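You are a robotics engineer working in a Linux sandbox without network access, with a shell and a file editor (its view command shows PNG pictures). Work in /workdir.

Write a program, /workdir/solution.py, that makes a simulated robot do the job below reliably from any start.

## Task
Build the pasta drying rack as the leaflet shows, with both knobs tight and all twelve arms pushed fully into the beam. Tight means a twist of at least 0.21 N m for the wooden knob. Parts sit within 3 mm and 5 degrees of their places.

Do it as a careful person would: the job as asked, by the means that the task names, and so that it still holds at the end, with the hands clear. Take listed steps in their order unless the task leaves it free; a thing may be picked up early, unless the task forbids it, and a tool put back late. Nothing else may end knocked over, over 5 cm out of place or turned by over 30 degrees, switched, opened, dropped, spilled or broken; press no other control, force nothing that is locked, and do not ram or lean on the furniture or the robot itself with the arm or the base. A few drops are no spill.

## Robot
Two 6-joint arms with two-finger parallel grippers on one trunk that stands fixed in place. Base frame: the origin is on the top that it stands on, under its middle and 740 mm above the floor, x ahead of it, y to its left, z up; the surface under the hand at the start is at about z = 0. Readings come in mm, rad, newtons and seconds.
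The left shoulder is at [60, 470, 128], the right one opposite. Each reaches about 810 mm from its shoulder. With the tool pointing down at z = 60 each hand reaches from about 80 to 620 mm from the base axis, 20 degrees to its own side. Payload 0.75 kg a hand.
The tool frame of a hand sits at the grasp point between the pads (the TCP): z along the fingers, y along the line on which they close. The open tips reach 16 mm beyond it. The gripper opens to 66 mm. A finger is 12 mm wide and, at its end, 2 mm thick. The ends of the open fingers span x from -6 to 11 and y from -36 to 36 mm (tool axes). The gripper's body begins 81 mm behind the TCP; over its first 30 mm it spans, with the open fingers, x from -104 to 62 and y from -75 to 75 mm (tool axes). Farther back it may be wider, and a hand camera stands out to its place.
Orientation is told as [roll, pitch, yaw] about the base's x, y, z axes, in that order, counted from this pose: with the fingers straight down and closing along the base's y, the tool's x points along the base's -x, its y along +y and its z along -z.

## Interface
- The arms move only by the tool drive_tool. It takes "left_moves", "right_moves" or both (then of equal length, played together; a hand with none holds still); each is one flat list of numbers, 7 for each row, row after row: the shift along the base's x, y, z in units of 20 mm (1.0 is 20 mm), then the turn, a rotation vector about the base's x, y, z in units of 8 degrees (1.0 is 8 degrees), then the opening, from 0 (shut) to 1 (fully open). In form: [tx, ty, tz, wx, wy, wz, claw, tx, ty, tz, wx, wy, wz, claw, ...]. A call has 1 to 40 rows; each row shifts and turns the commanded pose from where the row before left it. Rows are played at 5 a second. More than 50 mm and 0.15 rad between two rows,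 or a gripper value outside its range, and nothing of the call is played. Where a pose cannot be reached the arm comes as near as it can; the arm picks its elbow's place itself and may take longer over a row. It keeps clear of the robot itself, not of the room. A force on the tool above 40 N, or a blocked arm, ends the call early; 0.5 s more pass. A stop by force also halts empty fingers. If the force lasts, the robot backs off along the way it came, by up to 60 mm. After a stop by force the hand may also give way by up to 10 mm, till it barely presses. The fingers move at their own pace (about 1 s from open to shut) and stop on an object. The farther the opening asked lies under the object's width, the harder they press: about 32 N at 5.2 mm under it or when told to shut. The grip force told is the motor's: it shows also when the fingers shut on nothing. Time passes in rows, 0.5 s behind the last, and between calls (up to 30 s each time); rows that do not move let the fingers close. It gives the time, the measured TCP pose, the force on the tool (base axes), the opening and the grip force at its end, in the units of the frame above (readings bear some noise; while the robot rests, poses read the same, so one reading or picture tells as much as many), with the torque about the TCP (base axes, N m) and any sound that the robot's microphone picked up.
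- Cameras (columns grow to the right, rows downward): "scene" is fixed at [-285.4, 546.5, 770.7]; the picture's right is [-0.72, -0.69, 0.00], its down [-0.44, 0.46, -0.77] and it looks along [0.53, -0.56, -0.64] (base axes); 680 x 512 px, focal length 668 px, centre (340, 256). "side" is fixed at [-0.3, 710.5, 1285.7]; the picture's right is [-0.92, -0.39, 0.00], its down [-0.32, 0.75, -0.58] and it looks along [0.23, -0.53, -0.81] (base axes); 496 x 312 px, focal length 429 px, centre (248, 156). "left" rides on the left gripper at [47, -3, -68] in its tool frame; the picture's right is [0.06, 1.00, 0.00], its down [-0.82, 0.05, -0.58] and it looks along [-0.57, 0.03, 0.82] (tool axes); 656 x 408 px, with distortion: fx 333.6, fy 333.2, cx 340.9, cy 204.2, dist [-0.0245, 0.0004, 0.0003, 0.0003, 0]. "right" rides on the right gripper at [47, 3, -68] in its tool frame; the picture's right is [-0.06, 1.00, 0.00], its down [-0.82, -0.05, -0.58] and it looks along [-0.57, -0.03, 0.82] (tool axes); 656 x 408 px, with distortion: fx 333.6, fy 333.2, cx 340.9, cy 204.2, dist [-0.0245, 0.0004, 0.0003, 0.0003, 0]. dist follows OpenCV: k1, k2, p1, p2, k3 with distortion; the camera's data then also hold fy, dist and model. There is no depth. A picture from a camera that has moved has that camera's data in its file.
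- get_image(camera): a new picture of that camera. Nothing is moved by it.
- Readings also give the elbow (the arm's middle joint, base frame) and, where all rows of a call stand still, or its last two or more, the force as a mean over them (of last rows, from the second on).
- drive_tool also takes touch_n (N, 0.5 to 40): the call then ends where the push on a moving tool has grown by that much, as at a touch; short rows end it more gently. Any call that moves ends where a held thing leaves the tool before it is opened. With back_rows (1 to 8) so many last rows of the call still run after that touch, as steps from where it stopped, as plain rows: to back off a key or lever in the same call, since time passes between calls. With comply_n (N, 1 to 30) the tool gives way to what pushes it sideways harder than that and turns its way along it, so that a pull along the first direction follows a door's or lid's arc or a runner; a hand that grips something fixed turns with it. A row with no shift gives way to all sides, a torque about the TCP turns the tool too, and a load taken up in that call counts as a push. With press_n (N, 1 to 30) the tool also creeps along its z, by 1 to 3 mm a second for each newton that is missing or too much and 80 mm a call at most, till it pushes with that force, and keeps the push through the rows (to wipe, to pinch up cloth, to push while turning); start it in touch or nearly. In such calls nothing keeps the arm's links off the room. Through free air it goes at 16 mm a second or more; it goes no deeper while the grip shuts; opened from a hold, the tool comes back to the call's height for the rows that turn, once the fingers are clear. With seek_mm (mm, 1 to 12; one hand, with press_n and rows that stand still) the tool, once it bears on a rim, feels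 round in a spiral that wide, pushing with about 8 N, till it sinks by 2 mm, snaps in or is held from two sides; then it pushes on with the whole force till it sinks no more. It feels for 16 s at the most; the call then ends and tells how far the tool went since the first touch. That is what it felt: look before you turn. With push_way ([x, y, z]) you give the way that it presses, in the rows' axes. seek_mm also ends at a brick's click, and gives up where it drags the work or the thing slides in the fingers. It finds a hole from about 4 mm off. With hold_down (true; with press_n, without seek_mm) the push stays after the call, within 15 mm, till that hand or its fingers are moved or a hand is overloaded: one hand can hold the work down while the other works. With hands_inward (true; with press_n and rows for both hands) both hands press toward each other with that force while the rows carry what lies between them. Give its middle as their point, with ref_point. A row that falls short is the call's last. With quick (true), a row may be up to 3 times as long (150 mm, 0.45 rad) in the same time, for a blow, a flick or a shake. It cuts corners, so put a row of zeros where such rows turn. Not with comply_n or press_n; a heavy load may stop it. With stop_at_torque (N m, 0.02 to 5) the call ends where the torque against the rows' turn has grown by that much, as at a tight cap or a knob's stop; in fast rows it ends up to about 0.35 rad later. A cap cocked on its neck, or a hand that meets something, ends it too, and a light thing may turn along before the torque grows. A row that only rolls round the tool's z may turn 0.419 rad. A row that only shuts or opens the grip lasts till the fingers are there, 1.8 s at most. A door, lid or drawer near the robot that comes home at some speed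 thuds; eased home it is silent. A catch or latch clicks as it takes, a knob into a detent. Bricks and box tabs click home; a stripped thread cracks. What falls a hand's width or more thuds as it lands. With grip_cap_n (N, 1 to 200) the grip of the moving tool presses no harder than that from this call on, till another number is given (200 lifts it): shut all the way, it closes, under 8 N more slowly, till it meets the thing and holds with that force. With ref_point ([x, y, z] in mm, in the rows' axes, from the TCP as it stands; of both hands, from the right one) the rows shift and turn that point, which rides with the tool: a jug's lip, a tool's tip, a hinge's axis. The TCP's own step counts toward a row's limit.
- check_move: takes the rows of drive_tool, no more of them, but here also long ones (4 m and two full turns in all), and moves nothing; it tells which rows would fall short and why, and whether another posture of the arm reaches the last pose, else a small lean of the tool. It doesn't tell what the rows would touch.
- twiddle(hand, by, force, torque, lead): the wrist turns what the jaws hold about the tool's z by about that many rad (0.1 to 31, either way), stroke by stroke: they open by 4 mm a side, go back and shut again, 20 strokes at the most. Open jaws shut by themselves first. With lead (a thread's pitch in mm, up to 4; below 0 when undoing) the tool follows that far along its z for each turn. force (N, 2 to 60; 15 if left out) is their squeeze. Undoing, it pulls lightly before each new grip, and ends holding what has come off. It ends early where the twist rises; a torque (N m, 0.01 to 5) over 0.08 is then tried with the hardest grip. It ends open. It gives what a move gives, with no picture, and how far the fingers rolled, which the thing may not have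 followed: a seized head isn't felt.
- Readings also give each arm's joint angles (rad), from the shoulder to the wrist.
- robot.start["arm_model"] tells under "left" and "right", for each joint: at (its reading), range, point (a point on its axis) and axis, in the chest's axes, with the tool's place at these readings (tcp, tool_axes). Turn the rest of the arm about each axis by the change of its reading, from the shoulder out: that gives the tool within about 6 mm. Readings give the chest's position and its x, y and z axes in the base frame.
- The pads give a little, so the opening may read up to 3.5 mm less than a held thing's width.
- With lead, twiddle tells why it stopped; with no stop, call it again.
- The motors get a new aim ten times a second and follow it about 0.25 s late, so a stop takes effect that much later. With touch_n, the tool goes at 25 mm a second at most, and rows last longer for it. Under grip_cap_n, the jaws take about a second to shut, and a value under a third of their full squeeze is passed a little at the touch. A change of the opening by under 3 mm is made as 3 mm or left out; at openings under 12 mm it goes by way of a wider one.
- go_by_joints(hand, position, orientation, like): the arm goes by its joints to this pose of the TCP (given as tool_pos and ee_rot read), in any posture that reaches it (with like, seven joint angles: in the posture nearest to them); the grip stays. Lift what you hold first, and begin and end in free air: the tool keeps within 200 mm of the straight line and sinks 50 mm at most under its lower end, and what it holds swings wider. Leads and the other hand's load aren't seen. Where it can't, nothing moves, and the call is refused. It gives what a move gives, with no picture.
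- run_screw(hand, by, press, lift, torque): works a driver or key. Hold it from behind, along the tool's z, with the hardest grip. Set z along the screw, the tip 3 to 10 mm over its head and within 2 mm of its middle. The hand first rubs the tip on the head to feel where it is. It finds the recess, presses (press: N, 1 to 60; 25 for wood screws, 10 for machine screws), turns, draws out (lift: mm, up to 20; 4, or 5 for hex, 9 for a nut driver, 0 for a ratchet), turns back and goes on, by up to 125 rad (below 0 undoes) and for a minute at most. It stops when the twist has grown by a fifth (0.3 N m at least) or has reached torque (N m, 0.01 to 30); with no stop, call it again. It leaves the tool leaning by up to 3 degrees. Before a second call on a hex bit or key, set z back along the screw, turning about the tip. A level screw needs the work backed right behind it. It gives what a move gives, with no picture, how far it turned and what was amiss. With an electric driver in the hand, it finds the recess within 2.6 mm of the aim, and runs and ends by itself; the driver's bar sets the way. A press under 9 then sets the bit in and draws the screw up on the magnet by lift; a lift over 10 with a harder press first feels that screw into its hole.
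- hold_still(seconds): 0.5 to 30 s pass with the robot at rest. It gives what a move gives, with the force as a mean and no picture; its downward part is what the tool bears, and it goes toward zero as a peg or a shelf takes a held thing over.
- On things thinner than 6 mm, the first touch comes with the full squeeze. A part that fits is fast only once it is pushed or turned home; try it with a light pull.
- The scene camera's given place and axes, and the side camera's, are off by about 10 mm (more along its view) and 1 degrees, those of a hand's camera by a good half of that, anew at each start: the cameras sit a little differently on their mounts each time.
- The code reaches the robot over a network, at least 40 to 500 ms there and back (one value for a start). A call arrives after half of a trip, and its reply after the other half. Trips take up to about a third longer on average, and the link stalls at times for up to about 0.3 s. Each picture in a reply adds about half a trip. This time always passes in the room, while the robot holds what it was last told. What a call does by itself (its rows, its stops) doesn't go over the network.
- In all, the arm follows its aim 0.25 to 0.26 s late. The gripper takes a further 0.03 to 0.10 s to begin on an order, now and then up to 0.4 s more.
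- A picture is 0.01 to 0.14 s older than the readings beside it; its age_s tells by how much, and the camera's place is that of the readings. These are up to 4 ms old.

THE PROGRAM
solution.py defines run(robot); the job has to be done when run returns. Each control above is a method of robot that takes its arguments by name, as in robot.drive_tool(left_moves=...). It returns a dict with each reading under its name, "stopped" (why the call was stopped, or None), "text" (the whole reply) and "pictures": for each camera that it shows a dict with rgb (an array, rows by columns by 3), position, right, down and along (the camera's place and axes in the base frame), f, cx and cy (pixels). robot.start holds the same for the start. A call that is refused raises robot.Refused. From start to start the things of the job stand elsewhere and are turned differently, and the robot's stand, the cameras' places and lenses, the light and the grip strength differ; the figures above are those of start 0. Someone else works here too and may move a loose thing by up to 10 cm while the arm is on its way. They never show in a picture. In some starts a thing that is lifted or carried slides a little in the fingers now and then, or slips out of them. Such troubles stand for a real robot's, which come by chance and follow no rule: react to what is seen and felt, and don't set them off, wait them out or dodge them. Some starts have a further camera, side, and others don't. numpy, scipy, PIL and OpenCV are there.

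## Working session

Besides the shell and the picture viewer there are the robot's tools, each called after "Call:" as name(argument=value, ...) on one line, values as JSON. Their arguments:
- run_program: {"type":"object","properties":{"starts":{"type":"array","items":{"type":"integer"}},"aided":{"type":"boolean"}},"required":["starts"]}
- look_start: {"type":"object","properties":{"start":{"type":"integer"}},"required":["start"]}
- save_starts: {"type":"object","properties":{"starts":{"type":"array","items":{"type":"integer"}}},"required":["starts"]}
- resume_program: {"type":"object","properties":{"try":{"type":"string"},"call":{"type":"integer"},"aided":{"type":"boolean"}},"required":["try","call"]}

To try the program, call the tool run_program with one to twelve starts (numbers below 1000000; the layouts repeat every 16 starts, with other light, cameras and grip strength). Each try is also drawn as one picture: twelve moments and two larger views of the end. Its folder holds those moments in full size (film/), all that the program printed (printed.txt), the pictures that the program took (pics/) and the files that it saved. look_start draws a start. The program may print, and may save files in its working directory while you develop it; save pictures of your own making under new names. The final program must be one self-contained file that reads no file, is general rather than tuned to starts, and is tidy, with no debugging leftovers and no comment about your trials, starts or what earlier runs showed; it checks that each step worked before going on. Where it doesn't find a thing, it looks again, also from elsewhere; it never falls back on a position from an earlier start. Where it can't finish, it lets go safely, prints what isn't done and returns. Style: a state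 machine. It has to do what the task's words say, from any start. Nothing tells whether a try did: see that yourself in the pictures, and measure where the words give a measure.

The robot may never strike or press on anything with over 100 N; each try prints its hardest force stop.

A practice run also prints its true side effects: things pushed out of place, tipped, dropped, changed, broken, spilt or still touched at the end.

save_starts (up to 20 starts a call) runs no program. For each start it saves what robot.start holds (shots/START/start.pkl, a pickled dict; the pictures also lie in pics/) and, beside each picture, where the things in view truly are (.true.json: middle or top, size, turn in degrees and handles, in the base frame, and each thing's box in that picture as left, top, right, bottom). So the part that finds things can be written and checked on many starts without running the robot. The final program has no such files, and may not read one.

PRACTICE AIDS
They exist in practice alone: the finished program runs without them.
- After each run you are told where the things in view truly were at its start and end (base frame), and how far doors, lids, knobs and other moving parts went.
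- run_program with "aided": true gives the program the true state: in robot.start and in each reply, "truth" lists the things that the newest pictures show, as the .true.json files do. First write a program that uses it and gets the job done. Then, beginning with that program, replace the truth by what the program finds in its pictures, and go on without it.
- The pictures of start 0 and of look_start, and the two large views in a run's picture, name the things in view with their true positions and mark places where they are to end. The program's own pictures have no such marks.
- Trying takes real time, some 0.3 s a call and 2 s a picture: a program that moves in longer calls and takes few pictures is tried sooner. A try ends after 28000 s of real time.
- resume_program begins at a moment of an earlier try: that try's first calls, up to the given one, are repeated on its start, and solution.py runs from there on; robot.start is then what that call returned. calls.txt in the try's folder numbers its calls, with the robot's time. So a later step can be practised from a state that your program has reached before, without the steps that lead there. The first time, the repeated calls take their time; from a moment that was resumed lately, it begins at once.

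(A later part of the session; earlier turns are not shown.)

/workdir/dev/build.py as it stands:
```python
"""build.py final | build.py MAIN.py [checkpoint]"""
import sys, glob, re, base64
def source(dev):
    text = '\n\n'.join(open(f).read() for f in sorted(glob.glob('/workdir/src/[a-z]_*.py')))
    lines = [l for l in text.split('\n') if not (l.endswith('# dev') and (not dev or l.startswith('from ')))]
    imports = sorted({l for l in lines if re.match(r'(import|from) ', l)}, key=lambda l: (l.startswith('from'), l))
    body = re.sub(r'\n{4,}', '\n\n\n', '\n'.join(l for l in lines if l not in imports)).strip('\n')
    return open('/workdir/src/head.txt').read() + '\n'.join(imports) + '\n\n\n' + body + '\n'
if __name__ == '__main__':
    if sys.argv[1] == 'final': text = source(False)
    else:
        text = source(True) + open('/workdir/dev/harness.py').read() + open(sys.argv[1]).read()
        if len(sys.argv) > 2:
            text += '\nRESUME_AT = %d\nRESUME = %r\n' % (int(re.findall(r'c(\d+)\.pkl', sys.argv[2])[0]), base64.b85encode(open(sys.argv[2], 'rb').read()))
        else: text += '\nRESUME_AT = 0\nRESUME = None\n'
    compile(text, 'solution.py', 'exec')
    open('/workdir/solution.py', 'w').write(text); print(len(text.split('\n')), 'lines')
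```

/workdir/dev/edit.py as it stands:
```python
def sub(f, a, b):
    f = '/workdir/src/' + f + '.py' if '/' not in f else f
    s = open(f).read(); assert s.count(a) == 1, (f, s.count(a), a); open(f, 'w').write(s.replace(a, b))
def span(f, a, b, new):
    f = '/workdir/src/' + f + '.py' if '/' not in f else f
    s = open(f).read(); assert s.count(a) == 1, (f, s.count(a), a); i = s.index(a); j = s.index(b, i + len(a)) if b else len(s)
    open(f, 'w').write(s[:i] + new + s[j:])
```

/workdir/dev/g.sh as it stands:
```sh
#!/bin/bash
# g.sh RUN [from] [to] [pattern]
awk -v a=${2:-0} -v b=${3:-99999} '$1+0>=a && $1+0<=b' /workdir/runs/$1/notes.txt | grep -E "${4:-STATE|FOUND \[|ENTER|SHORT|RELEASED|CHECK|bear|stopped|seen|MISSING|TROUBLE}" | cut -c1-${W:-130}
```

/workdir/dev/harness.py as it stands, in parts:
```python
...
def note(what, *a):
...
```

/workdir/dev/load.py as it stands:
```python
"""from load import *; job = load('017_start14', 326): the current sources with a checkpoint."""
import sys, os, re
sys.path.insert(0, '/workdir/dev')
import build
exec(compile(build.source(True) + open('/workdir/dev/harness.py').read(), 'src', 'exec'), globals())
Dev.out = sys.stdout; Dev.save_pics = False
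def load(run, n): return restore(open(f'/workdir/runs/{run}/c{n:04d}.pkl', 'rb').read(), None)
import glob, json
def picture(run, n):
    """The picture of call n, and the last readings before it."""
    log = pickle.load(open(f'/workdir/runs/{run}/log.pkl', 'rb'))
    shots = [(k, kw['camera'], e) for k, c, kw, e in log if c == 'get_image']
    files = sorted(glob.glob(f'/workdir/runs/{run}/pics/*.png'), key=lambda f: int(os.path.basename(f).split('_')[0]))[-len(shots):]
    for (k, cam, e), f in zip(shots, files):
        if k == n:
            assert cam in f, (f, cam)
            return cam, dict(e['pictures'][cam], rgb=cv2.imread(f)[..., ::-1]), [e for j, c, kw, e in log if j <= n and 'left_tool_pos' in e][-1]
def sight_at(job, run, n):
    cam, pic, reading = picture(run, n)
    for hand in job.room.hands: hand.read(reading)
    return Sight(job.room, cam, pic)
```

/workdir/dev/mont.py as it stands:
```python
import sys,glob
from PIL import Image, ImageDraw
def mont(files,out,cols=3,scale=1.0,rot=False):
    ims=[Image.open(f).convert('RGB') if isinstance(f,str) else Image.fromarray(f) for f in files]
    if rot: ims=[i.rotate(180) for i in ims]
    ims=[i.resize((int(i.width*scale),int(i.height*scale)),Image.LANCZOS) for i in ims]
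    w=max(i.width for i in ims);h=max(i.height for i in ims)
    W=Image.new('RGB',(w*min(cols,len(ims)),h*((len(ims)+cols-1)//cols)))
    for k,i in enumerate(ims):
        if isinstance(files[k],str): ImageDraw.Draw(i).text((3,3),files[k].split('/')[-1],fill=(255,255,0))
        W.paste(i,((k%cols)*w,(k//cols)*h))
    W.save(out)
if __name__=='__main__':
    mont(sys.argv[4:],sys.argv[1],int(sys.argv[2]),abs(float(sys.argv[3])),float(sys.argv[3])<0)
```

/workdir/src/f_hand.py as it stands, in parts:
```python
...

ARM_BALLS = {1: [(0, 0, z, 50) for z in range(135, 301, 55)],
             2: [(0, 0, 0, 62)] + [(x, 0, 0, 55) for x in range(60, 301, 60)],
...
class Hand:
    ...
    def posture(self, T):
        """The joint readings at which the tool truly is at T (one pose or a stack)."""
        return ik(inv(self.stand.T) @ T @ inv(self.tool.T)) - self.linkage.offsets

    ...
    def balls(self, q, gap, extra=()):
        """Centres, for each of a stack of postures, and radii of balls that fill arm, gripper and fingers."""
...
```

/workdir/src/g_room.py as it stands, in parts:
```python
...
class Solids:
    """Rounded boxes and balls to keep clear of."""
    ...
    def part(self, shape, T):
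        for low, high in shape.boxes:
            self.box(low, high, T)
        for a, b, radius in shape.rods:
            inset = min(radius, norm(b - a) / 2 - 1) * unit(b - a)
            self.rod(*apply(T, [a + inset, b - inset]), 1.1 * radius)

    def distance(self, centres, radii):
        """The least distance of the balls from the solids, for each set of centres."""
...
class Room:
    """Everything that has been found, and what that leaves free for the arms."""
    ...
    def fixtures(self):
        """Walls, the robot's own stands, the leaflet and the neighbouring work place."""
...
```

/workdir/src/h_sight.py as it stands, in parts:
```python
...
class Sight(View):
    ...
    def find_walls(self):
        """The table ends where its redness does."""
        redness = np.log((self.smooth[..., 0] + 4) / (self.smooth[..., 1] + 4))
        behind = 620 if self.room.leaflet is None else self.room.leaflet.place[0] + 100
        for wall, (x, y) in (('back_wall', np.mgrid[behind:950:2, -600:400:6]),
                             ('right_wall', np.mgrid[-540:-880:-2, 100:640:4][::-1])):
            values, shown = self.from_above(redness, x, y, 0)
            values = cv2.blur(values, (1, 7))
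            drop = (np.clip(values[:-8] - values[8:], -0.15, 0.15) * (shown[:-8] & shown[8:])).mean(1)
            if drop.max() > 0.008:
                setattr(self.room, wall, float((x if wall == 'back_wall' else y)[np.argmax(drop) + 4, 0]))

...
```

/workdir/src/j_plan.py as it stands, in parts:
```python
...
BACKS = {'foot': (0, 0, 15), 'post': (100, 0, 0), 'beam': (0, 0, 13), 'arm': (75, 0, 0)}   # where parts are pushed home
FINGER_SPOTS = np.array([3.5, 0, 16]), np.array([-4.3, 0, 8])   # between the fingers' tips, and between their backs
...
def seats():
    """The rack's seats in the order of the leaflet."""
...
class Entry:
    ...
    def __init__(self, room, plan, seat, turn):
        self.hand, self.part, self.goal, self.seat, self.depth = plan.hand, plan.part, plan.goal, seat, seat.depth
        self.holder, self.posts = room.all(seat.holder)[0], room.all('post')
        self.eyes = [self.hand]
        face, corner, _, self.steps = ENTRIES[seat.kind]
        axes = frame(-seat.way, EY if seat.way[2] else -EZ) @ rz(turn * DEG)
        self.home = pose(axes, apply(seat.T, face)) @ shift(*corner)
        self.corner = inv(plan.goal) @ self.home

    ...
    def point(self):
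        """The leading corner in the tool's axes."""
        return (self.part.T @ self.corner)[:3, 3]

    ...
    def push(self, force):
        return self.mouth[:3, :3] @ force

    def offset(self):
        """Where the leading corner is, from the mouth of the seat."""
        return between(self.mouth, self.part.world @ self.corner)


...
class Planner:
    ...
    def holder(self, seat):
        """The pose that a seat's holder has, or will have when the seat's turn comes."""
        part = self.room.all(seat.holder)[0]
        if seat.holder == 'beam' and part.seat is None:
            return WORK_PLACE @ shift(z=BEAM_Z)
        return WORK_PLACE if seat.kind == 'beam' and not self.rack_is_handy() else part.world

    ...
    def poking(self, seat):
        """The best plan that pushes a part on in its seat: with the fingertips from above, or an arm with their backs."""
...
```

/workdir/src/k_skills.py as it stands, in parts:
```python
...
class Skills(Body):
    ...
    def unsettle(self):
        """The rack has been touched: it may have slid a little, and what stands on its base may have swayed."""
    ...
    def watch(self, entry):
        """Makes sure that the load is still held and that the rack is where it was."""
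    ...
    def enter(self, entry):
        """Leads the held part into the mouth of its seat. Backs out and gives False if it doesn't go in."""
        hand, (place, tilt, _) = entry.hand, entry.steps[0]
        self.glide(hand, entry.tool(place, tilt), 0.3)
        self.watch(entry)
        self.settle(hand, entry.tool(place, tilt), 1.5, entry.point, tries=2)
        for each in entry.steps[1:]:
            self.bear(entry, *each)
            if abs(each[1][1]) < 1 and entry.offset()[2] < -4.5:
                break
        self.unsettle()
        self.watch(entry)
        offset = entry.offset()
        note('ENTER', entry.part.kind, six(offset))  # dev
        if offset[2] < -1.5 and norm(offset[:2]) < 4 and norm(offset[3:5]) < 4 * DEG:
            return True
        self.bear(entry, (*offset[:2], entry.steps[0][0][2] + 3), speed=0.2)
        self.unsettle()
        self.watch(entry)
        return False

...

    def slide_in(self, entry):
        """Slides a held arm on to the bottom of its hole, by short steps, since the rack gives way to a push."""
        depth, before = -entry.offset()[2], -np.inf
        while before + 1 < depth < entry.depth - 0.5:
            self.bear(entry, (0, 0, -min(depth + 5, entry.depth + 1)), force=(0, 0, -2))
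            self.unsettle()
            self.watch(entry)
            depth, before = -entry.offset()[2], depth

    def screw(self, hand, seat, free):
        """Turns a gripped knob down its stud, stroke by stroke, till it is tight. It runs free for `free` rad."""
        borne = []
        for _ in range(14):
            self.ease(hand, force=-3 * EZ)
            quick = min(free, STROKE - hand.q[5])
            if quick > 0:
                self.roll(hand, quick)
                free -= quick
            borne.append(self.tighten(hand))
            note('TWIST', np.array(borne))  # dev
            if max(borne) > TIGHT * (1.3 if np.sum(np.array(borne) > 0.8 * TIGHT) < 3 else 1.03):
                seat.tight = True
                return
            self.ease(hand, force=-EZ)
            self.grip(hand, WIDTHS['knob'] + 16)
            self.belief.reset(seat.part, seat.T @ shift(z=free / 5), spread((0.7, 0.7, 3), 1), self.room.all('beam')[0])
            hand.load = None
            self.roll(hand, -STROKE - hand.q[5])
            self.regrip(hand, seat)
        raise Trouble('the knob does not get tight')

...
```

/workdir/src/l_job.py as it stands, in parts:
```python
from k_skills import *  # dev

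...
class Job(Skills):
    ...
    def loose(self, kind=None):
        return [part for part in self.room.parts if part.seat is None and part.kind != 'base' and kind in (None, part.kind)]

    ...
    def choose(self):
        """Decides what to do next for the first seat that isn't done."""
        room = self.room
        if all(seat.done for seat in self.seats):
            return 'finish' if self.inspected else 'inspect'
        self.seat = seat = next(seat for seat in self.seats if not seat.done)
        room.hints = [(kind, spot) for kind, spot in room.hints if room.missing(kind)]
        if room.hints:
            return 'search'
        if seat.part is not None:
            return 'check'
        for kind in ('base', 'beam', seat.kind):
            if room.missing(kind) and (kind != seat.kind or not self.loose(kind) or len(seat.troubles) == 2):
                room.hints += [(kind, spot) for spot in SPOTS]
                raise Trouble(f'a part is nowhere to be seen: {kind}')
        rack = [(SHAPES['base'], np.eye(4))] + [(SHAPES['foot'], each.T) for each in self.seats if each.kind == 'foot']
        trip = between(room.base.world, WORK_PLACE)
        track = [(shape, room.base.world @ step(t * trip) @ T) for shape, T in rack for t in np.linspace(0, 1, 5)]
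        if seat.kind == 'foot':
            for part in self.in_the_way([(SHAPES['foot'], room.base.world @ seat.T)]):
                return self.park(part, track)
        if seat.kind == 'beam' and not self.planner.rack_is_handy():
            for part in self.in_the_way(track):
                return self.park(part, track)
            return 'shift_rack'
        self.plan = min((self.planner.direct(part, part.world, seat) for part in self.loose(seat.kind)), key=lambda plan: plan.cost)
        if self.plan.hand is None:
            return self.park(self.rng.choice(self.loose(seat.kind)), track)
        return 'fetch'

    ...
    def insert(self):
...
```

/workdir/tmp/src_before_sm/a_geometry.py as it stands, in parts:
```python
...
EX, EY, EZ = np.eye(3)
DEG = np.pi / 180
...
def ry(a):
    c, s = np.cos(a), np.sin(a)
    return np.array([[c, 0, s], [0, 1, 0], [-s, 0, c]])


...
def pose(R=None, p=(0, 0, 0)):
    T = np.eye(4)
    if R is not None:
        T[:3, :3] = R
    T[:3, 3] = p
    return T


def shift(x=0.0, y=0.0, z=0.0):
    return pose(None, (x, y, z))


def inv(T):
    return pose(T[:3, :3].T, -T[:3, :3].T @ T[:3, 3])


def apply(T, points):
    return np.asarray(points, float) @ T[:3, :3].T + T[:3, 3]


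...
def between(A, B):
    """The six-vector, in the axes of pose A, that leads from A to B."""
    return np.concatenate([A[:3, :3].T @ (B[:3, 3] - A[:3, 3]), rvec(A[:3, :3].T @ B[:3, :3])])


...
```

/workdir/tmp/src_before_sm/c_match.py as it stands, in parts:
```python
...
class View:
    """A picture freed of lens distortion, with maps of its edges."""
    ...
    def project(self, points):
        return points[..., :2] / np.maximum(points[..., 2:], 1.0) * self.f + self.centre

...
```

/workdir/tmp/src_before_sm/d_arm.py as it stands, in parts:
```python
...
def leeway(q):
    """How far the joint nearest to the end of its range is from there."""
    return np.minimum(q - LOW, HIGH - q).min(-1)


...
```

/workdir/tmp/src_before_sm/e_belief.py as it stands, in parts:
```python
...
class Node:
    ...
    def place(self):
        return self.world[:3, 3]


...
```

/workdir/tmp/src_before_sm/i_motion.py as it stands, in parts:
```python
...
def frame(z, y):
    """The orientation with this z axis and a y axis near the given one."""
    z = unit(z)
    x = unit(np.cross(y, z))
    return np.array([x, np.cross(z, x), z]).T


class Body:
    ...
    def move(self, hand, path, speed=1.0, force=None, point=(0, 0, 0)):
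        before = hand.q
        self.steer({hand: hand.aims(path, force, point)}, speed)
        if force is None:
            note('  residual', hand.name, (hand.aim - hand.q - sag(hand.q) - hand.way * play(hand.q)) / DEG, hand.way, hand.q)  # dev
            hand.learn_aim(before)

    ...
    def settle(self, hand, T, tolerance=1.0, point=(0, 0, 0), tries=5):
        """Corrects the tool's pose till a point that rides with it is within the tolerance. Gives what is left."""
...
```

```bash
cd /workdir; W=150 dev/g.sh 036_start14 846 861 "bear|seen|ENTER|CHECK|drive|follow right beam"; W=150 dev/g.sh 036_start14 755 770 "candidate|STATE"; python3 dev/mont.py tmp/m.jpg 2 0.6 runs/036_start14/v0854_right.jpg runs/036_start14/v0856_right.jpg runs/036_start14/v0861_right.jpg runs/036_start14/v0888_right.jpg; cd dev; python3 - <<'EOF'
from load import *
job = load('036_start14', 861); room = job.room; seat = job.seat; hand = room.hands[1]
for seat in job.seats[7:]:
  hand = room.hands[int((job.planner.holder(seat) @ seat.T)[1,3] < -80)]
  T = job.planner.holder(seat) @ seat.rest; point = apply(T, BACKS['arm'])
  for lean in (21,):
    tool = pose(frame(-EZ, np.cross(T[:3, 0], EZ)) @ ry(-lean * DEG), point) @ shift(*-FINGER_SPOTS[1])
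    q = hand.posture(np.array([tool, shift(z=60) @ tool])); print(point.round(), q[0], leeway(q))
EOF
```

```text
846   seen [-24.5 1.1 20.2 | 0.7 14.7 -0.0]
847 drive_tool {'right_moves': 5} t1385.7 p[181.6, -171.7, 238.4] F[0.8, -2.1, 4.0] M[-0.17, 0.1, 0.25] gap8.5 
848   seen [-2.1 0.2 9.6 | 0.5 14.9 -0.0]
849 drive_tool {'right_moves': 6} t1388.1 p[180.2, -158.7, 239.7] F[-3.4, -6.7, -2.7] M[-0.14, 0.08, 0.29] gap8.5 
849   bear [-3  0 -3] (0, 15, 0) (0, 0, -1) [-3.8 -0.4 -3.5 | 0.0 15.4 -0.4]
850 drive_tool {'right_moves': 1} t1389.0 p[180.6, -156.3, 237.6] F[-4.1, -5.5, 0.1] M[-0.17, 0.08, 0.3] gap8.5 
850   bear [-1.   1.5 -4. ] (0, 15, 0) (0, 0, -1) [-1.7 0.0 -5.8 | -0.2 15.5 -0.4]
851 drive_tool {'right_moves': 4} t1390.5 p[178.6, -157.3, 236.6] F[7.6, 5.2, 2.5] M[-0.12, 0.06, 0.3] gap8.5 
851   bear [ 1.  -1.5 -4. ] (0, 15, 0) (0.2, 0, -1) [-0.7 -1.8 -5.2 | 0.0 15.4 -0.6]
852 drive_tool {'right_moves': 4} t1392.0 p[179.0, -156.2, 234.7] F[-2.5, -5.5, 2.0] M[-0.04, 0.15, 0.32] gap8.5 
852   bear [ 2  0 -4] (0, 15, 0) (0.2, 0, -1) [1.3 -1.5 -6.0 | -0.3 15.3 -0.4]
853 drive_tool {'right_moves': 19} t1396.4 p[178.7, -155.3, 248.2] F[-3.6, -6.1, -4.7] M[0.06, 0.07, 0.04] gap8.5 
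853   bear [ 2  0 -5] (0, 0, 0) (0.2, 0, -1) [2.0 -1.2 -6.8 | 0.2 0.1 -0.7]
854   follow right beam 11 n32 s0.64 ok  [-2.3 0.7 -0.1 | -0.3 -0.1 -0.0] chi 4
854   seen [1.7 0.0 -6.8 | -0.6 0.4 -0.7]
854 ENTER arm [1.7 0.0 -6.8 | -0.6 0.4 -0.7]
855 drive_tool {'right_moves': 5} t1398.8 p[177.0, -148.1, 249.5] F[-2.3, -7.8, -5.7] M[-0.26, 0.14, 0.15] gap8.5 
855   bear [  0.    0.  -11.8] (0, 0, 0) (0, 0, -2) [0.3 -0.2 -14.3 | 0.6 0.4 -1.1]
856   follow right beam 11 n29 s0.73 ok  [-1.0 9.8 0.1 | -2.6 -0.0 -0.2] chi 10
856   seen [1.3 -0.3 -4.3 | 1.2 3.3 -1.2]
857 drive_tool {'right_moves': 1} t1400.3 p[177.1, -147.9, 249.6] F[-0.5, 0.6, -1.7] M[0.09, -0.15, -0.17] gap8.5 
858 drive_tool {'right_moves': 1} t1401.4 p[177.2, -147.9, 249.6] F[-1.8, 0.3, -1.6] M[0.1, -0.2, -0.18] gap24.5 
859 drive_tool {'right_moves': 5} t1403.0 p[188.6, -170.5, 280.2] F[0.4, 2.3, -4.7] M[0.19, -0.16, -0.19] gap24.5 
860 drive_tool {'right_moves': 20} t1407.8 p[186.1, -174.0, 359.4] F[-5.9, -5.0, -7.1] M[0.31, -0.06, -0.11] gap66.0 
861   follow right beam 11 n110 s0.89 ok  [0.7 -8.0 -2.2 | 1.4 -0.0 0.1] chi 8
861 CHECK arm True [6.1 0.2 -0.0 | -0.0 -0.0 -2.1] short 6.1 +- 0.8
755 STATE choose arm 12
755 STATE recover arm 12
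758 STATE choose arm 12
758 STATE recover arm 12
761 STATE choose arm 12
761 STATE recover arm 12
764 STATE choose arm 12
764 STATE search arm 12
766 STATE choose arm 12
766 STATE search arm 12
768   candidate left arm [261. 327.   5.] s0.77 fill 0.64  share 0.83 
768 STATE choose arm 12
768 STATE search arm 12
770   candidate left arm [258. 289.   5.] s0.96 fill 1.00 warm 0.92 spill 0.03 share 0.70 FOUND
770 STATE choose arm 12
770 STATE search arm 12
[109.  66. 234.] [-1.45 -0.09  1.7   0.01  1.18  0.05] [0.93 0.76]
[155.  71. 234.] [-1.32 -0.08  1.68 -0.05  1.19  0.19] [0.94 0.75]
[200.  76. 234.] [-1.18 -0.05  1.64 -0.1   1.2   0.34] [0.94 0.74]
[246.  81. 234.] [-1.06  0.    1.58 -0.14  1.23  0.46] [0.91 0.71]
[292.  86. 235.] [-0.95  0.07  1.49 -0.18  1.26  0.58] [0.88 0.67]
[337.  91. 235.] [-0.85  0.16  1.38 -0.21  1.31  0.67] [0.83 0.61]
[ 143. -236.  236.] [ 1.04 -0.59  2.1   0.22  1.36 -0.58] [0.78 0.59]
[ 188. -231.  236.] [ 0.87 -0.49  2.03  0.27  1.37 -0.77] [0.77 0.58]
[ 234. -226.  236.] [ 0.74 -0.37  1.94  0.3   1.38 -0.9 ] [0.76 0.57]
[ 280. -221.  236.] [ 0.64 -0.24  1.83  0.32  1.4  -1.  ] [0.74 0.55]
[ 325. -215.  237.] [ 0.57 -0.11  1.7   0.33  1.42 -1.07] [0.72 0.53]
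[ 371. -210.  237.] [ 0.51  0.03  1.54  0.34  1.46 -1.12] [0.68 0.48]
```

View /workdir/tmp/m.jpg

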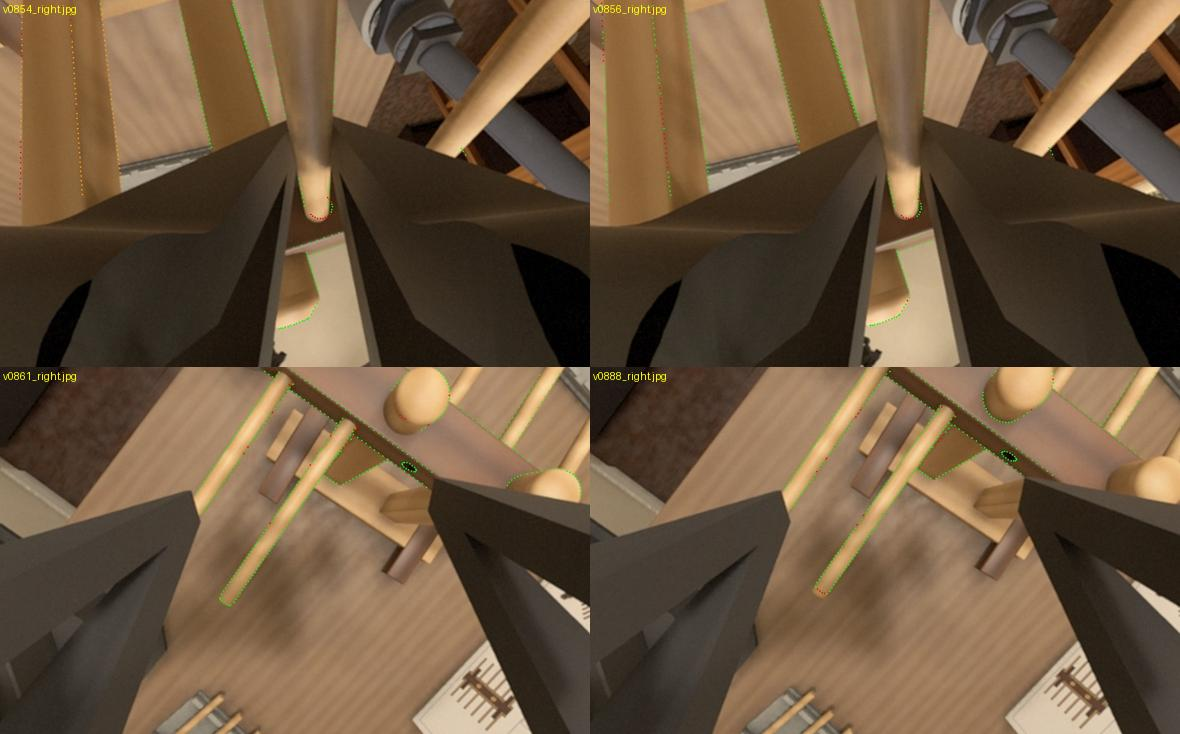

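```bash
cd /workdir/dev; python3 - <<'EOF'
from load import *
job = load('036_start14', 861); room = job.room; seat = job.seat; hand = room.hands[1]
T = job.planner.holder(seat) @ seat.rest; point = apply(T, BACKS['arm'])
tool = pose(frame(-EZ, np.cross(T[:3, 0], EZ)) @ ry(-21 * DEG), point) @ shift(*-FINGER_SPOTS[1])
q = hand.posture(np.array([tool, shift(z=60) @ tool])); c, r = hand.balls(q, 14)
print(room.fixtures().distance(c, r), job.planner.poking(seat).cost)
for p in room.parts:
    s = Solids(); s.part(p.shape, p.world); d = s.distance(c, r)
    if d.min() < 20: print(p.kind, p.place.round(), p is seat.part, d, np.argmin([s.distance(c[0, i:i + 1], r[i]) for i in range(len(r))]), len(r))
print([ (i, x) for i, x in enumerate(r[:20])])
EOF
```

```text
[-12.96  -8.01] inf
arm [ 178. -163.  240.] True [-3.41 43.84] 23 42
[(0, np.float64(50.0)), (1, np.float64(50.0)), (2, np.float64(50.0)), (3, np.float64(50.0)), (4, np.float64(62.0)), (5, np.float64(55.0)), (6, np.float64(55.0)), (7, np.float64(55.0)), (8, np.float64(55.0)), (9, np.float64(55.0)), (10, np.float64(46.0)), (11, np.float64(33.0)), (12, np.float64(40.0)), (13, np.float64(33.0)), (14, np.float64(16.0)), (15, np.float64(14.0)), (16, np.float64(24.0)), (17, np.float64(35.0)), (18, np.float64(3.0)), (19, np.float64(3.0))]
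```

```bash
cd /workdir/dev; cat > t22.py <<'EOF'
from load import *
ims=[]
for run in ('015_start14','015_start0'):
    cs = sorted(glob.glob(f'/workdir/runs/{run}/c*.pkl')); job = load(run, int(cs[1][-8:-4])); room = job.room
    print(run, room.right_wall, room.back_wall, room.leaflet.place)
    for n in (8, 10):
        s = sight_at(job, run, n); im = (255 * (s.rgb / 255.) ** .6).astype(np.uint8).copy()
        for y, col in ((room.right_wall, (255, 0, 0)), (room.right_wall - 30, (0, 255, 0)), (room.right_wall - 60, (0, 0, 255))):
            for p in s.project(apply(inv(s.camera.world), [(x, y, 0) for x in range(100, 760, 30)])): cv2.circle(im, tuple(np.round(p).astype(int)), 1, col, -1)
        for x, col in ((room.back_wall, (255, 0, 0)), (room.back_wall + 30, (0, 255, 0))):
            for p in s.project(apply(inv(s.camera.world), [(x, y, 0) for y in range(-650, -200, 30)])): cv2.circle(im, tuple(np.round(p).astype(int)), 1, col, -1)
        ims.append(im)
cv2.imwrite('/workdir/tmp/m.jpg', np.vstack([np.hstack(ims[:2]), np.hstack(ims[2:])])[..., ::-1])
EOF
python3 t22.py
```

```text
015_start14 -616.0 747.0495019011646 [545.05 -85.05   0.  ]
015_start0 -628.0 699.3555969380993 [ 495.36 -123.21    0.  ]
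```

View /workdir/tmp/m.jpg

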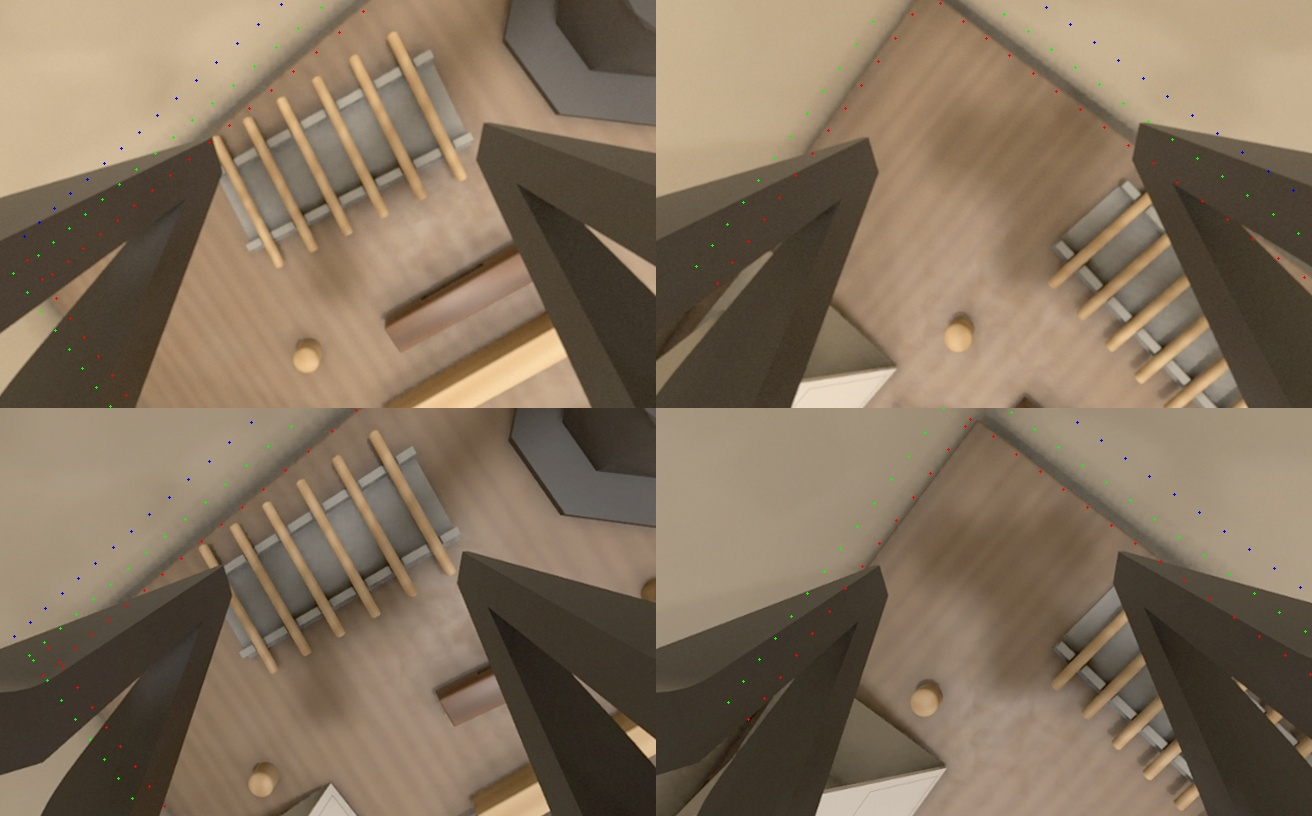

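```bash
cd /workdir/dev; cat > t23.py <<'EOF'
from load import *
job = load('036_start14', 861); room = job.room
log = pickle.load(open('/workdir/runs/036_start14/log.pkl', 'rb'))
ims = []
start = pickle.load(open('/workdir/shots/0/start.pkl', 'rb')); r0 = Room(start)
for name, k in (('scene', 1.3), ('side', 2.13)):
    v = View(start['pictures'][name]); im = cv2.resize((255 * (v.rgb / 255.) ** .6).astype(np.uint8), None, fx=k, fy=k, interpolation=cv2.INTER_CUBIC)
    for hand in r0.hands:
        (c,), r = hand.balls(hand.q[None], 66); c = apply(inv(v.given), c)
        for p, rr, z in list(zip(v.project(c), r, c[:, 2]))[:18]: cv2.circle(im, tuple(np.round(p * k).astype(int)), int(rr * v.f / z * k), (0, 255, 0), 1)
    ims.append(im[:660, -500:] if name == 'scene' else im[:660, 100:900])
cv2.imwrite('/workdir/tmp/m.jpg', np.hstack(ims)[..., ::-1])
EOF
python3 t23.py
```

```text
(no output)
```

View /workdir/tmp/m.jpg

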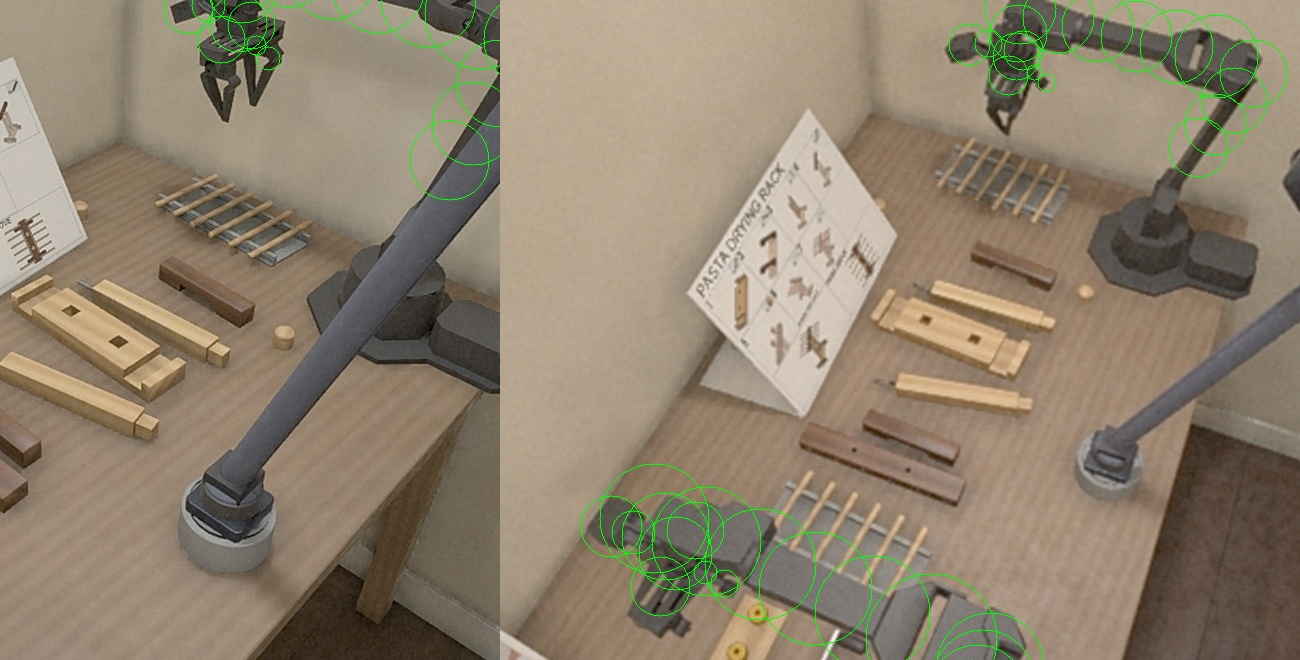

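```bash
cd /workdir; python3 - <<'EOF'
import sys; sys.path.insert(0,'dev')
from edit import *
sub('f_hand', "1: [(0, 0, z, 50) for z in range(135, 301, 55)],", "1: [(0, 0, z, 32) for z in range(120, 271, 50)] + [(18, 0, 300, 50)],")
sub('h_sight', "[np.argmax(drop) + 4, 0]))", "[min(np.argmax(drop) + 9, len(x) - 1), 0]))")
sub('h_sight', '"""The table ends where its redness does."""', '"""The table ends where its redness does, a little short of the walls."""')
span('k_skills', "    def slide_in(self, entry):", "    def screw(", '''    def slide_in(self, entry):
        """Slides a held arm on to the bottom of its hole. Where it binds the rack gives way, and then it is jiggled."""
        depth, bound = -entry.offset()[2], False
        for _ in range(9):
            yielded = -between(entry.untouched, entry.mouth)[2]
            z = max(yielded - 2, 0) - min(depth + 5, entry.depth + 2)
            way = [(-1.5, 0, z), (0, 1.5, z), (1, 0, z), (0, -1.5, z)] * int(bound) + [(-0.3, 0, z)]
            self.move(entry.hand, [entry.hand.posture(entry.tool(place)) for place in way], 0.12, entry.push(-EZ), entry.point)
            self.unsettle()
            self.watch(entry)
            gain, depth = -entry.offset()[2] - depth, -entry.offset()[2]
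            note('  slide', bound, 'yielded %.1f depth %.1f' % (-between(entry.untouched, entry.mouth)[2], depth))  # dev
            if depth > entry.depth - 0.3 or (bound and gain < 1 and depth > entry.depth - 4):
                return
            bound = gain < 2.5

''')
sub('k_skills', '''        self.settle(hand, entry.tool(place, tilt), 1.5, entry.point, tries=2)
''', '''        self.settle(hand, entry.tool(place, tilt), 1.5, entry.point, tries=2)
        entry.untouched = entry.mouth
''')
sub('j_plan', "        self.eyes = [self.hand]\n", "        self.eyes, self.untouched = [self.hand], None\n")
sub('l_job', "(kind != seat.kind or not self.loose(kind) or len(seat.troubles) == 2)", "(kind != seat.kind or not self.loose(kind) or len(seat.troubles) % 4 == 1)")
EOF
cat > dev/e25.py <<'EOF'
def main(robot, job):
    job.seat.troubles = []
    job.run()
EOF
python3 dev/build.py dev/e25.py runs/036_start14/c0861.pkl
```

```text
2372 lines
```

Call:
resume_program(try="036_start14", call=861)

```text
start 14: the program ran to its end; ended at 1951 s after 267 calls; force stops 0; side effects: none; picture: runs/037_start14/film.png
truly, at the start (base frame, mm): rack base middle [316.0, -107.0, 15.0], turned 100.0 degrees; cross foot middle [282.0, 63.0, 15.0], turned -5.0 degrees; rack post middle [367.0, -6.0, 15.0], turned -91.0 degrees; cross foot middle [331.0, -337.0, 15.0], turned -3.0 degrees; rack post middle [379.0, -258.0, 15.0], turned -90.0 degrees; rack beam middle [301.0, 151.0, 13.0], turned 90.0 degrees; drying arm middle [262.0, 286.0, 19.0], turned -92.0 degrees; drying arm middle [302.0, 284.0, 19.0], turned -92.0 degrees; drying arm middle [342.0, 283.0, 19.0], turned -92.0 degrees; drying arm middle [382.0, 281.0, 19.0], turned -92.0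 degrees; drying arm middle [422.0, 279.0, 19.0], turned -92.0 degrees; drying arm middle [462.0, 278.0, 19.0], turned -92.0 degrees; drying arm middle [253.0, -504.0, 19.0], turned -100.0 degrees; drying arm middle [292.0, -511.0, 19.0], turned -100.0 degrees; drying arm middle [332.0, -518.0, 19.0], turned -100.0 degrees; drying arm middle [371.0, -524.0, 19.0], turned -100.0 degrees
truly, at the end (base frame, mm): rack base middle [237.0, -73.0, 15.0], turned 96.0 degrees; cross foot middle [133.0, -85.0, 15.0], turned -84.0 degrees; rack post middle [192.0, -78.0, 139.0], turned -84.0 degrees; cross foot middle [342.0, -63.0, 15.0], turned -84.0 degrees; rack post middle [283.0, -68.0, 139.0], turned 6.0 degrees; rack beam middle [238.0, -74.0, 243.0], turned -84.0 degrees; drying arm middle [347.0, 14.0, 239.0], turned 94.0 degrees; drying arm middle [297.0, 10.0, 239.0], turned 97.0 degrees; drying arm middle [253.0, 7.0, 238.0], turned 95.0 degrees; drying arm middle [208.0, 1.0, 239.0], turned 95.0 degrees; drying arm middle [116.0, -8.0, 239.0], turned 96.0 degrees; drying arm middle [161.0, -3.0, 239.0], turned 96.0 degrees; drying arm middle [315.0, -144.0, 239.0], turned 96.0 degrees; drying arm middle [268.0, -148.0, 239.0], turned 96.0 degrees; drying arm middle [223.0, -153.0, 239.0], turned 95.0 degrees; drying arm middle [228.0, -153.0, 24.0], turned 102.0 degrees
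Given up, since no hand can take the arm. Not fitted: 1 x arm.
calls 1128 real 638 s, cpu 55 s
```

```bash
cd /workdir; W=110 dev/g.sh 037_start14 0 9999 "STATE (search|mend|set_|recover|inspect|finish)|TROUBLE|CHECK|ENTER|heard|stopped|slide" | head -120
```

```text
861 STATE recover arm 14
866 CHECK arm True [6.9 0.0 -0.0 | -0.0 -0.0 -2.2] short 6.9 +- 0.8
866 STATE mend arm 14
876 CHECK arm True [2.8 -0.0 -0.0 | -0.0 0.0 -2.1] short 2.8 +- 0.8
876 STATE mend arm 14
886 CHECK arm True [2.0 -0.0 -0.0 | -0.0 0.0 -2.1] short 2.0 +- 0.8
906 ENTER arm [3.2 -0.3 -3.1 | 0.0 2.2 0.2]
908   slide False yielded 13.0 depth -2.8
910   slide True yielded 9.8 depth -4.7
912   slide True yielded 7.3 depth -2.9
914   slide True yielded 8.8 depth -3.0
916   slide True yielded 8.5 depth -2.7
918   slide True yielded 8.8 depth -2.5
920   slide True yielded 9.0 depth -2.3
922   slide True yielded 9.7 depth -2.5
924   slide True yielded 8.8 depth -2.6
926 drive_tool {'right_moves': 1} t1527.2 p[230.7, -134.8, 261.4] F[-0.2, -1.2, -2.7] M[0.16, -0.15, -0.08] ga
929 CHECK arm False [0.0 0.0 0.0 | 0.0 0.0 0.0] short 0.0 +- 4.0
931 CHECK arm False [0.0 0.0 0.0 | 0.0 0.0 0.0] short 0.0 +- 4.0
933 CHECK arm False [7.2 -0.0 0.4 | 0.0 0.0 0.0] short 7.2 +- 4.0
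935 CHECK arm False [7.2 -0.0 0.4 | 0.0 0.0 0.0] short 7.2 +- 4.0
935 TROUBLE the arm is not in its seat
935 STATE recover arm 15
938 STATE search arm 15
940 STATE search arm 15
942 STATE search arm 15
944 STATE search arm 15
947 TROUBLE a part is nowhere to be seen: arm
947 STATE recover arm 15
950 STATE search arm 15
952 STATE search arm 15
954 STATE search arm 15
956 STATE search arm 15
958 STATE search arm 15
961 STATE search arm 15
963 STATE search arm 15
965 STATE search arm 15
987 ENTER arm [0.3 -1.4 -3.4 | 0.8 1.7 -0.3]
989   slide False yielded 3.8 depth 8.3
991   slide False yielded 4.0 depth 13.1
993   slide False yielded 5.6 depth 16.0
995   slide False yielded 8.9 depth 15.2
997   slide True yielded 8.3 depth 15.9
1002 CHECK arm True [-0.2 -0.1 -0.0 | -0.0 0.0 -0.3] short -0.2 +- 0.7
1022 ENTER arm [1.1 -1.0 -4.0 | 0.6 1.4 -0.2]
1024   slide False yielded 3.6 depth 8.0
1026   slide False yielded 4.2 depth 12.0
1028   slide False yielded 4.4 depth 15.9
1030   slide False yielded 7.6 depth 16.5
1032   slide True yielded 7.6 depth 16.3
1037 CHECK arm True [1.0 -0.3 -0.0 | 0.0 0.0 0.2] short 1.0 +- 0.7
1056 ENTER arm [1.8 -1.2 -6.9 | -0.1 1.2 -0.2]
1058   slide False yielded 0.7 depth 11.8
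1060   slide False yielded 4.0 depth 13.2
1062   slide True yielded 7.1 depth 12.7
1064   slide True yielded 9.2 depth 10.6
1066   slide True yielded 8.7 depth 9.6
1068   slide True yielded 8.3 depth 9.7
1070   slide True yielded 8.9 depth 8.4
1072   slide True yielded 6.9 depth 9.0
1074   slide True yielded 9.0 depth 7.7
1079 CHECK arm True [0.3 -0.1 0.0 | -0.0 -0.0 0.9] short 0.3 +- 0.8
1079 TROUBLE a part is nowhere to be seen: arm
1079 STATE recover arm 18
1082 STATE search arm 18
1085 STATE search arm 18
1087 STATE search arm 18
1089 STATE search arm 18
1091 STATE search arm 18
1094 STATE search arm 18
1096 STATE search arm 18
1098 TROUBLE a part is nowhere to be seen: arm
1098 STATE recover arm 18
1101 STATE search arm 18
1103 STATE search arm 18
1105 STATE search arm 18
1107 STATE search arm 18
1109 STATE search arm 18
1112 TROUBLE no hand can take the arm
1112 STATE recover arm 18
1115 TROUBLE no hand can take the arm
1115 STATE recover arm 18
1118 TROUBLE no hand can take the arm
1118 STATE recover arm 18
1121 TROUBLE no hand can take the arm
1121 STATE recover arm 18
1124 TROUBLE no hand can take the arm
1124 STATE recover arm 18
1127 TROUBLE no hand can take the arm
1127 STATE finish arm 18
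```

```bash
cd /workdir; W=150 dev/g.sh 037_start14 897 908 "bear|seen|ENTER|settle|follow right"; W=150 dev/g.sh 037_start14 1056 1079 "seen|follow right (beam|arm 19)"; cd runs/037_start14; python3 ../../dev/mont.py ../../tmp/m.jpg 3 0.45 v0898_right.jpg v0900_right.jpg v0906_right.jpg v1056_right.jpg v1064_right.jpg v1074_right.jpg
```

```text
897   follow right beam 11 n95 s0.85 ok  [0.5 0.3 0.1 | 0.3 0.0 0.1] chi 5
897   follow right post 13 n96 s0.96 ok  [0.0 0.7 0.3 | -0.0 -0.2 0.1] chi 9
897   follow right post 12 n29 s1.00 ok  [0.0 -0.1 0.3 | -0.0 -0.0 0.0] chi 1
897   follow right arm 22 n43 s0.98 ok  [-0.1 -2.7 2.1 | -0.0 -1.1 -2.1] chi 14
897   follow right arm 19 n25 s1.00 ok  [0.0 0.2 0.4 | -0.0 0.0 0.0] chi 6
897   follow right arm 21 n45 s0.95 ok  [-0.1 0.0 0.1 | 0.0 -0.1 0.0] chi 1
897   seen [-21.5 0.3 20.8 | 0.2 14.4 -0.2]
899   follow right beam 11 n32 s0.85 ok WIDER [3.3 1.6 0.1 | -0.0 -0.1 0.9] chi 1
899   follow right post 13 n100 s0.98 ok  [-0.1 2.7 1.4 | 0.2 -0.0 0.0] chi 21
899   follow right post 12 n29 s1.00 NO  [-0.1 -4.4 2.2 | 1.0 -0.3 -0.0] chi 40
899   follow right arm 21 n45 s1.00 ok  [0.1 -0.0 0.2 | 0.0 0.1 0.0] chi 1
899   seen [-5.1 -2.7 12.3 | 0.8 15.1 0.3]
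899   settle right [2.3 3.5 -2.2 | -0.1 0.2 0.8]
900   settle right [0.9 0.1 0.6 | -0.2 0.1 0.1]
901   bear [-3  0 -3] (0, 15, 0) (0, 0, -1) [-4.7 -0.5 -3.4 | 0.2 15.4 -0.2]
902   bear [-1.   1.5 -4. ] (0, 15, 0) (0, 0, -1) [-2.4 0.6 -4.8 | 0.1 15.3 -0.3]
903   bear [ 1.  -1.5 -4. ] (0, 15, 0) (0.2, 0, -1) [-1.5 -0.6 -3.7 | 0.5 15.5 -0.0]
904   bear [ 2  0 -4] (0, 15, 0) (0.2, 0, -1) [0.0 -0.6 -5.4 | -0.0 15.6 0.0]
905   bear [ 2  0 -5] (0, 0, 0) (0.2, 0, -1) [0.7 -0.6 -7.0 | 0.1 0.6 -0.5]
906   follow right beam 11 n45 s0.63 ok  [0.7 4.7 1.8 | -1.3 0.4 -1.0] chi 13
906   follow right post 13 n103 s0.83 NO  [-0.6 4.0 1.7 | 0.7 -0.2 0.3] chi 46
906   follow right post 12 n29 s1.00 ok  [0.3 -2.1 1.8 | 1.0 0.2 0.1] chi 11
906   follow right arm 21 n34 s0.99 ok  [0.2 -0.0 -0.1 | -0.0 0.2 -0.1] chi 4
906   seen [3.2 -0.3 -3.1 | 0.0 2.2 0.2]
906 ENTER arm [3.2 -0.3 -3.1 | 0.0 2.2 0.2]
908   follow right beam 11 n44 s0.79 ok  [0.4 9.3 0.6 | -1.8 -0.2 0.9] chi 14
908   follow right post 13 n105 s0.91 ok  [-0.2 1.5 0.4 | -0.3 -0.4 0.4] chi 25
908   follow right post 12 n29 s1.00 ok  [0.2 -2.3 1.7 | 0.3 -0.1 0.1] chi 26
908   follow right arm 21 n44 s0.98 ok WIDER [1.7 -0.0 -0.6 | -0.0 2.3 -0.0] chi 1
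908   seen [-2.5 -1.1 2.8 | 1.2 5.1 -0.7]
1056   follow right beam 11 n38 s0.67 ok  [0.2 1.9 1.0 | -0.2 0.1 -0.1] chi 2
1056   seen [1.8 -1.2 -6.9 | -0.1 1.2 -0.2]
1058   follow right beam 11 n41 s0.67 ok  [0.0 0.5 0.0 | -0.0 0.0 0.0] chi 1
1058   seen [1.4 -1.3 -11.8 | 0.2 0.2 -0.8]
1060   follow right beam 11 n39 s0.72 ok  [-2.6 1.6 -0.1 | -0.7 -0.6 0.4] chi 11
1060   seen [1.4 0.3 -13.2 | 0.5 1.2 -1.4]
1062   follow right beam 11 n41 s0.71 ok  [1.2 1.0 -0.2 | -0.5 -0.1 0.5] chi 4
1062   seen [0.2 -0.2 -12.7 | 1.6 1.0 -0.6]
1064   follow right beam 11 n37 s0.77 ok  [-1.4 0.0 0.2 | -0.0 -0.2 -0.1] chi 2
1064   seen [-0.1 1.0 -10.6 | 0.6 0.8 -0.4]
1066   follow right beam 11 n35 s0.83 ok  [-0.7 -0.7 -0.6 | 0.4 -0.3 -0.2] chi 5
1066   seen [-0.7 1.1 -9.6 | 0.4 0.2 -0.5]
1068   follow right beam 11 n34 s0.78 ok  [-0.7 -1.7 0.6 | 0.5 -0.1 -0.1] chi 2
1068   seen [-0.1 1.3 -9.7 | 0.4 0.4 -0.4]
1070   follow right beam 11 n32 s0.82 ok  [0.0 -0.4 -0.3 | 0.3 -0.2 0.1] chi 4
1070   seen [-0.7 1.2 -8.4 | 1.1 0.4 -0.2]
1072   follow right beam 11 n32 s0.90 ok  [-0.8 -2.9 0.5 | 0.7 -0.0 -0.4] chi 4
1072   seen [-0.9 1.3 -9.0 | 0.4 0.2 -0.5]
1074   follow right beam 11 n35 s0.81 ok  [0.7 1.5 -0.6 | -0.1 -0.2 -0.1] chi 6
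1074   seen [-0.7 1.3 -7.7 | 1.3 0.8 -0.3]
1079   follow right beam 11 n177 s0.80 ok WIDER [4.5 -5.9 -3.4 | -0.1 -0.2 -2.9] chi 10
1079   follow right arm 19 n38 s0.97 ok  [0.1 0.6 1.9 | -0.4 0.3 0.9] chi 26
1079 TROUBLE a part is nowhere to be seen: armTraceback (most recent call last):
  File "/workdir/runs/037_start14/../../dev/mont.py", line 14, in <module>
    mont(sys.argv[4:],sys.argv[1],int(sys.argv[2]),abs(float(sys.argv[3])),float(sys.argv[3])<0)
    ~~~~^^^^^^^^^^^^^^^^^^^^^^^^^^^^^^^^^^^^^^^^^^^^^^^^^^^^^^^^^^^^^^^^^^^^^^^^^^^^^^^^^^^^^^^^
  File "/workdir/runs/037_start14/../../dev/mont.py", line 4, in mont
    ims=[Image.open(f).convert('RGB') if isinstance(f,str) else Image.fromarray(f) for f in files]
         ~~~~~~~~~~^^^
    fp = builtins.open(filename, "rb")
FileNotFoundError: [Errno 2] No such file or directory: 'v0898_right.jpg'
```

View /workdir/tmp/m.jpg

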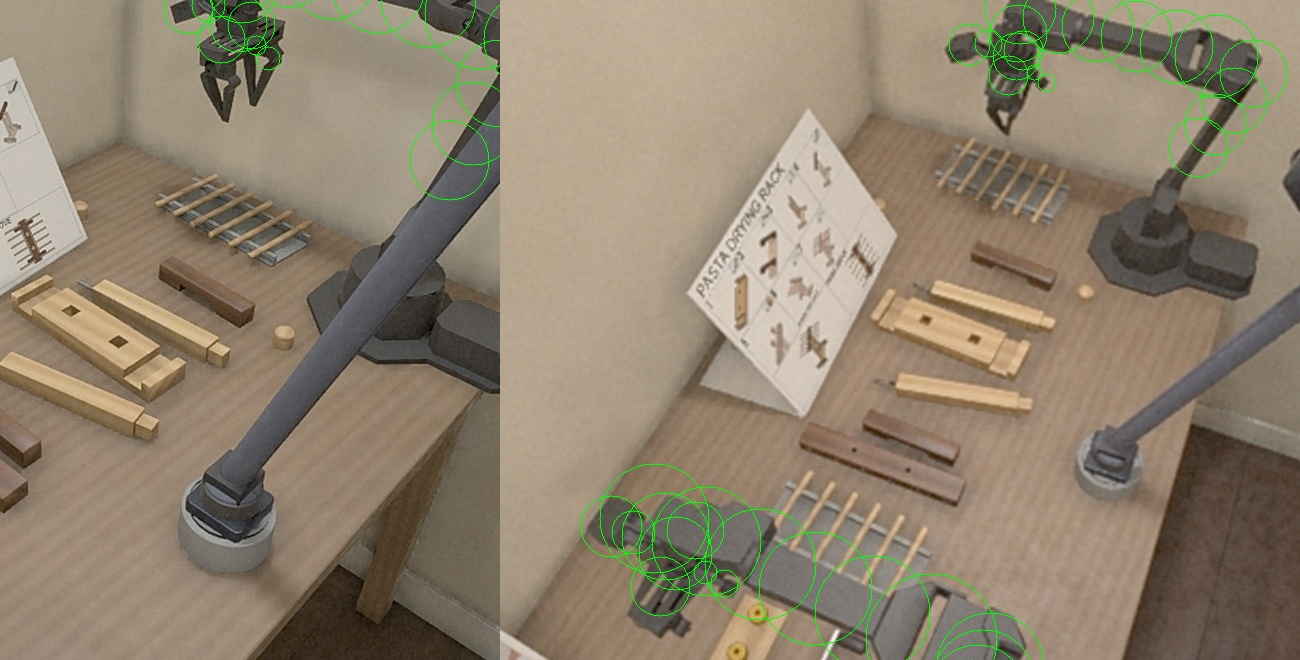

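```bash
cd /workdir/runs/037_start14; python3 ../../dev/mont.py ../../tmp/m.jpg 2 0.62 v0897_right.jpg v0899_right.jpg v1064_right.jpg v1109_right.jpg 2>&1 | tail -1;  ls v110* v111*
```

```text
FileNotFoundError: [Errno 2] No such file or directory: 'v1109_right.jpg'
v1101_left.jpg
v1103_left.jpg
v1105_left.jpg
v1107_left.jpg
v1109_left.jpg
v1112_right.jpg
v1115_left.jpg
v1118_right.jpg
```

```bash
cd /workdir/runs/037_start14; python3 ../../dev/mont.py ../../tmp/m.jpg 2 0.62 v0897_right.jpg v0899_right.jpg v1064_right.jpg v1112_right.jpg
```

```text
(no output)
```

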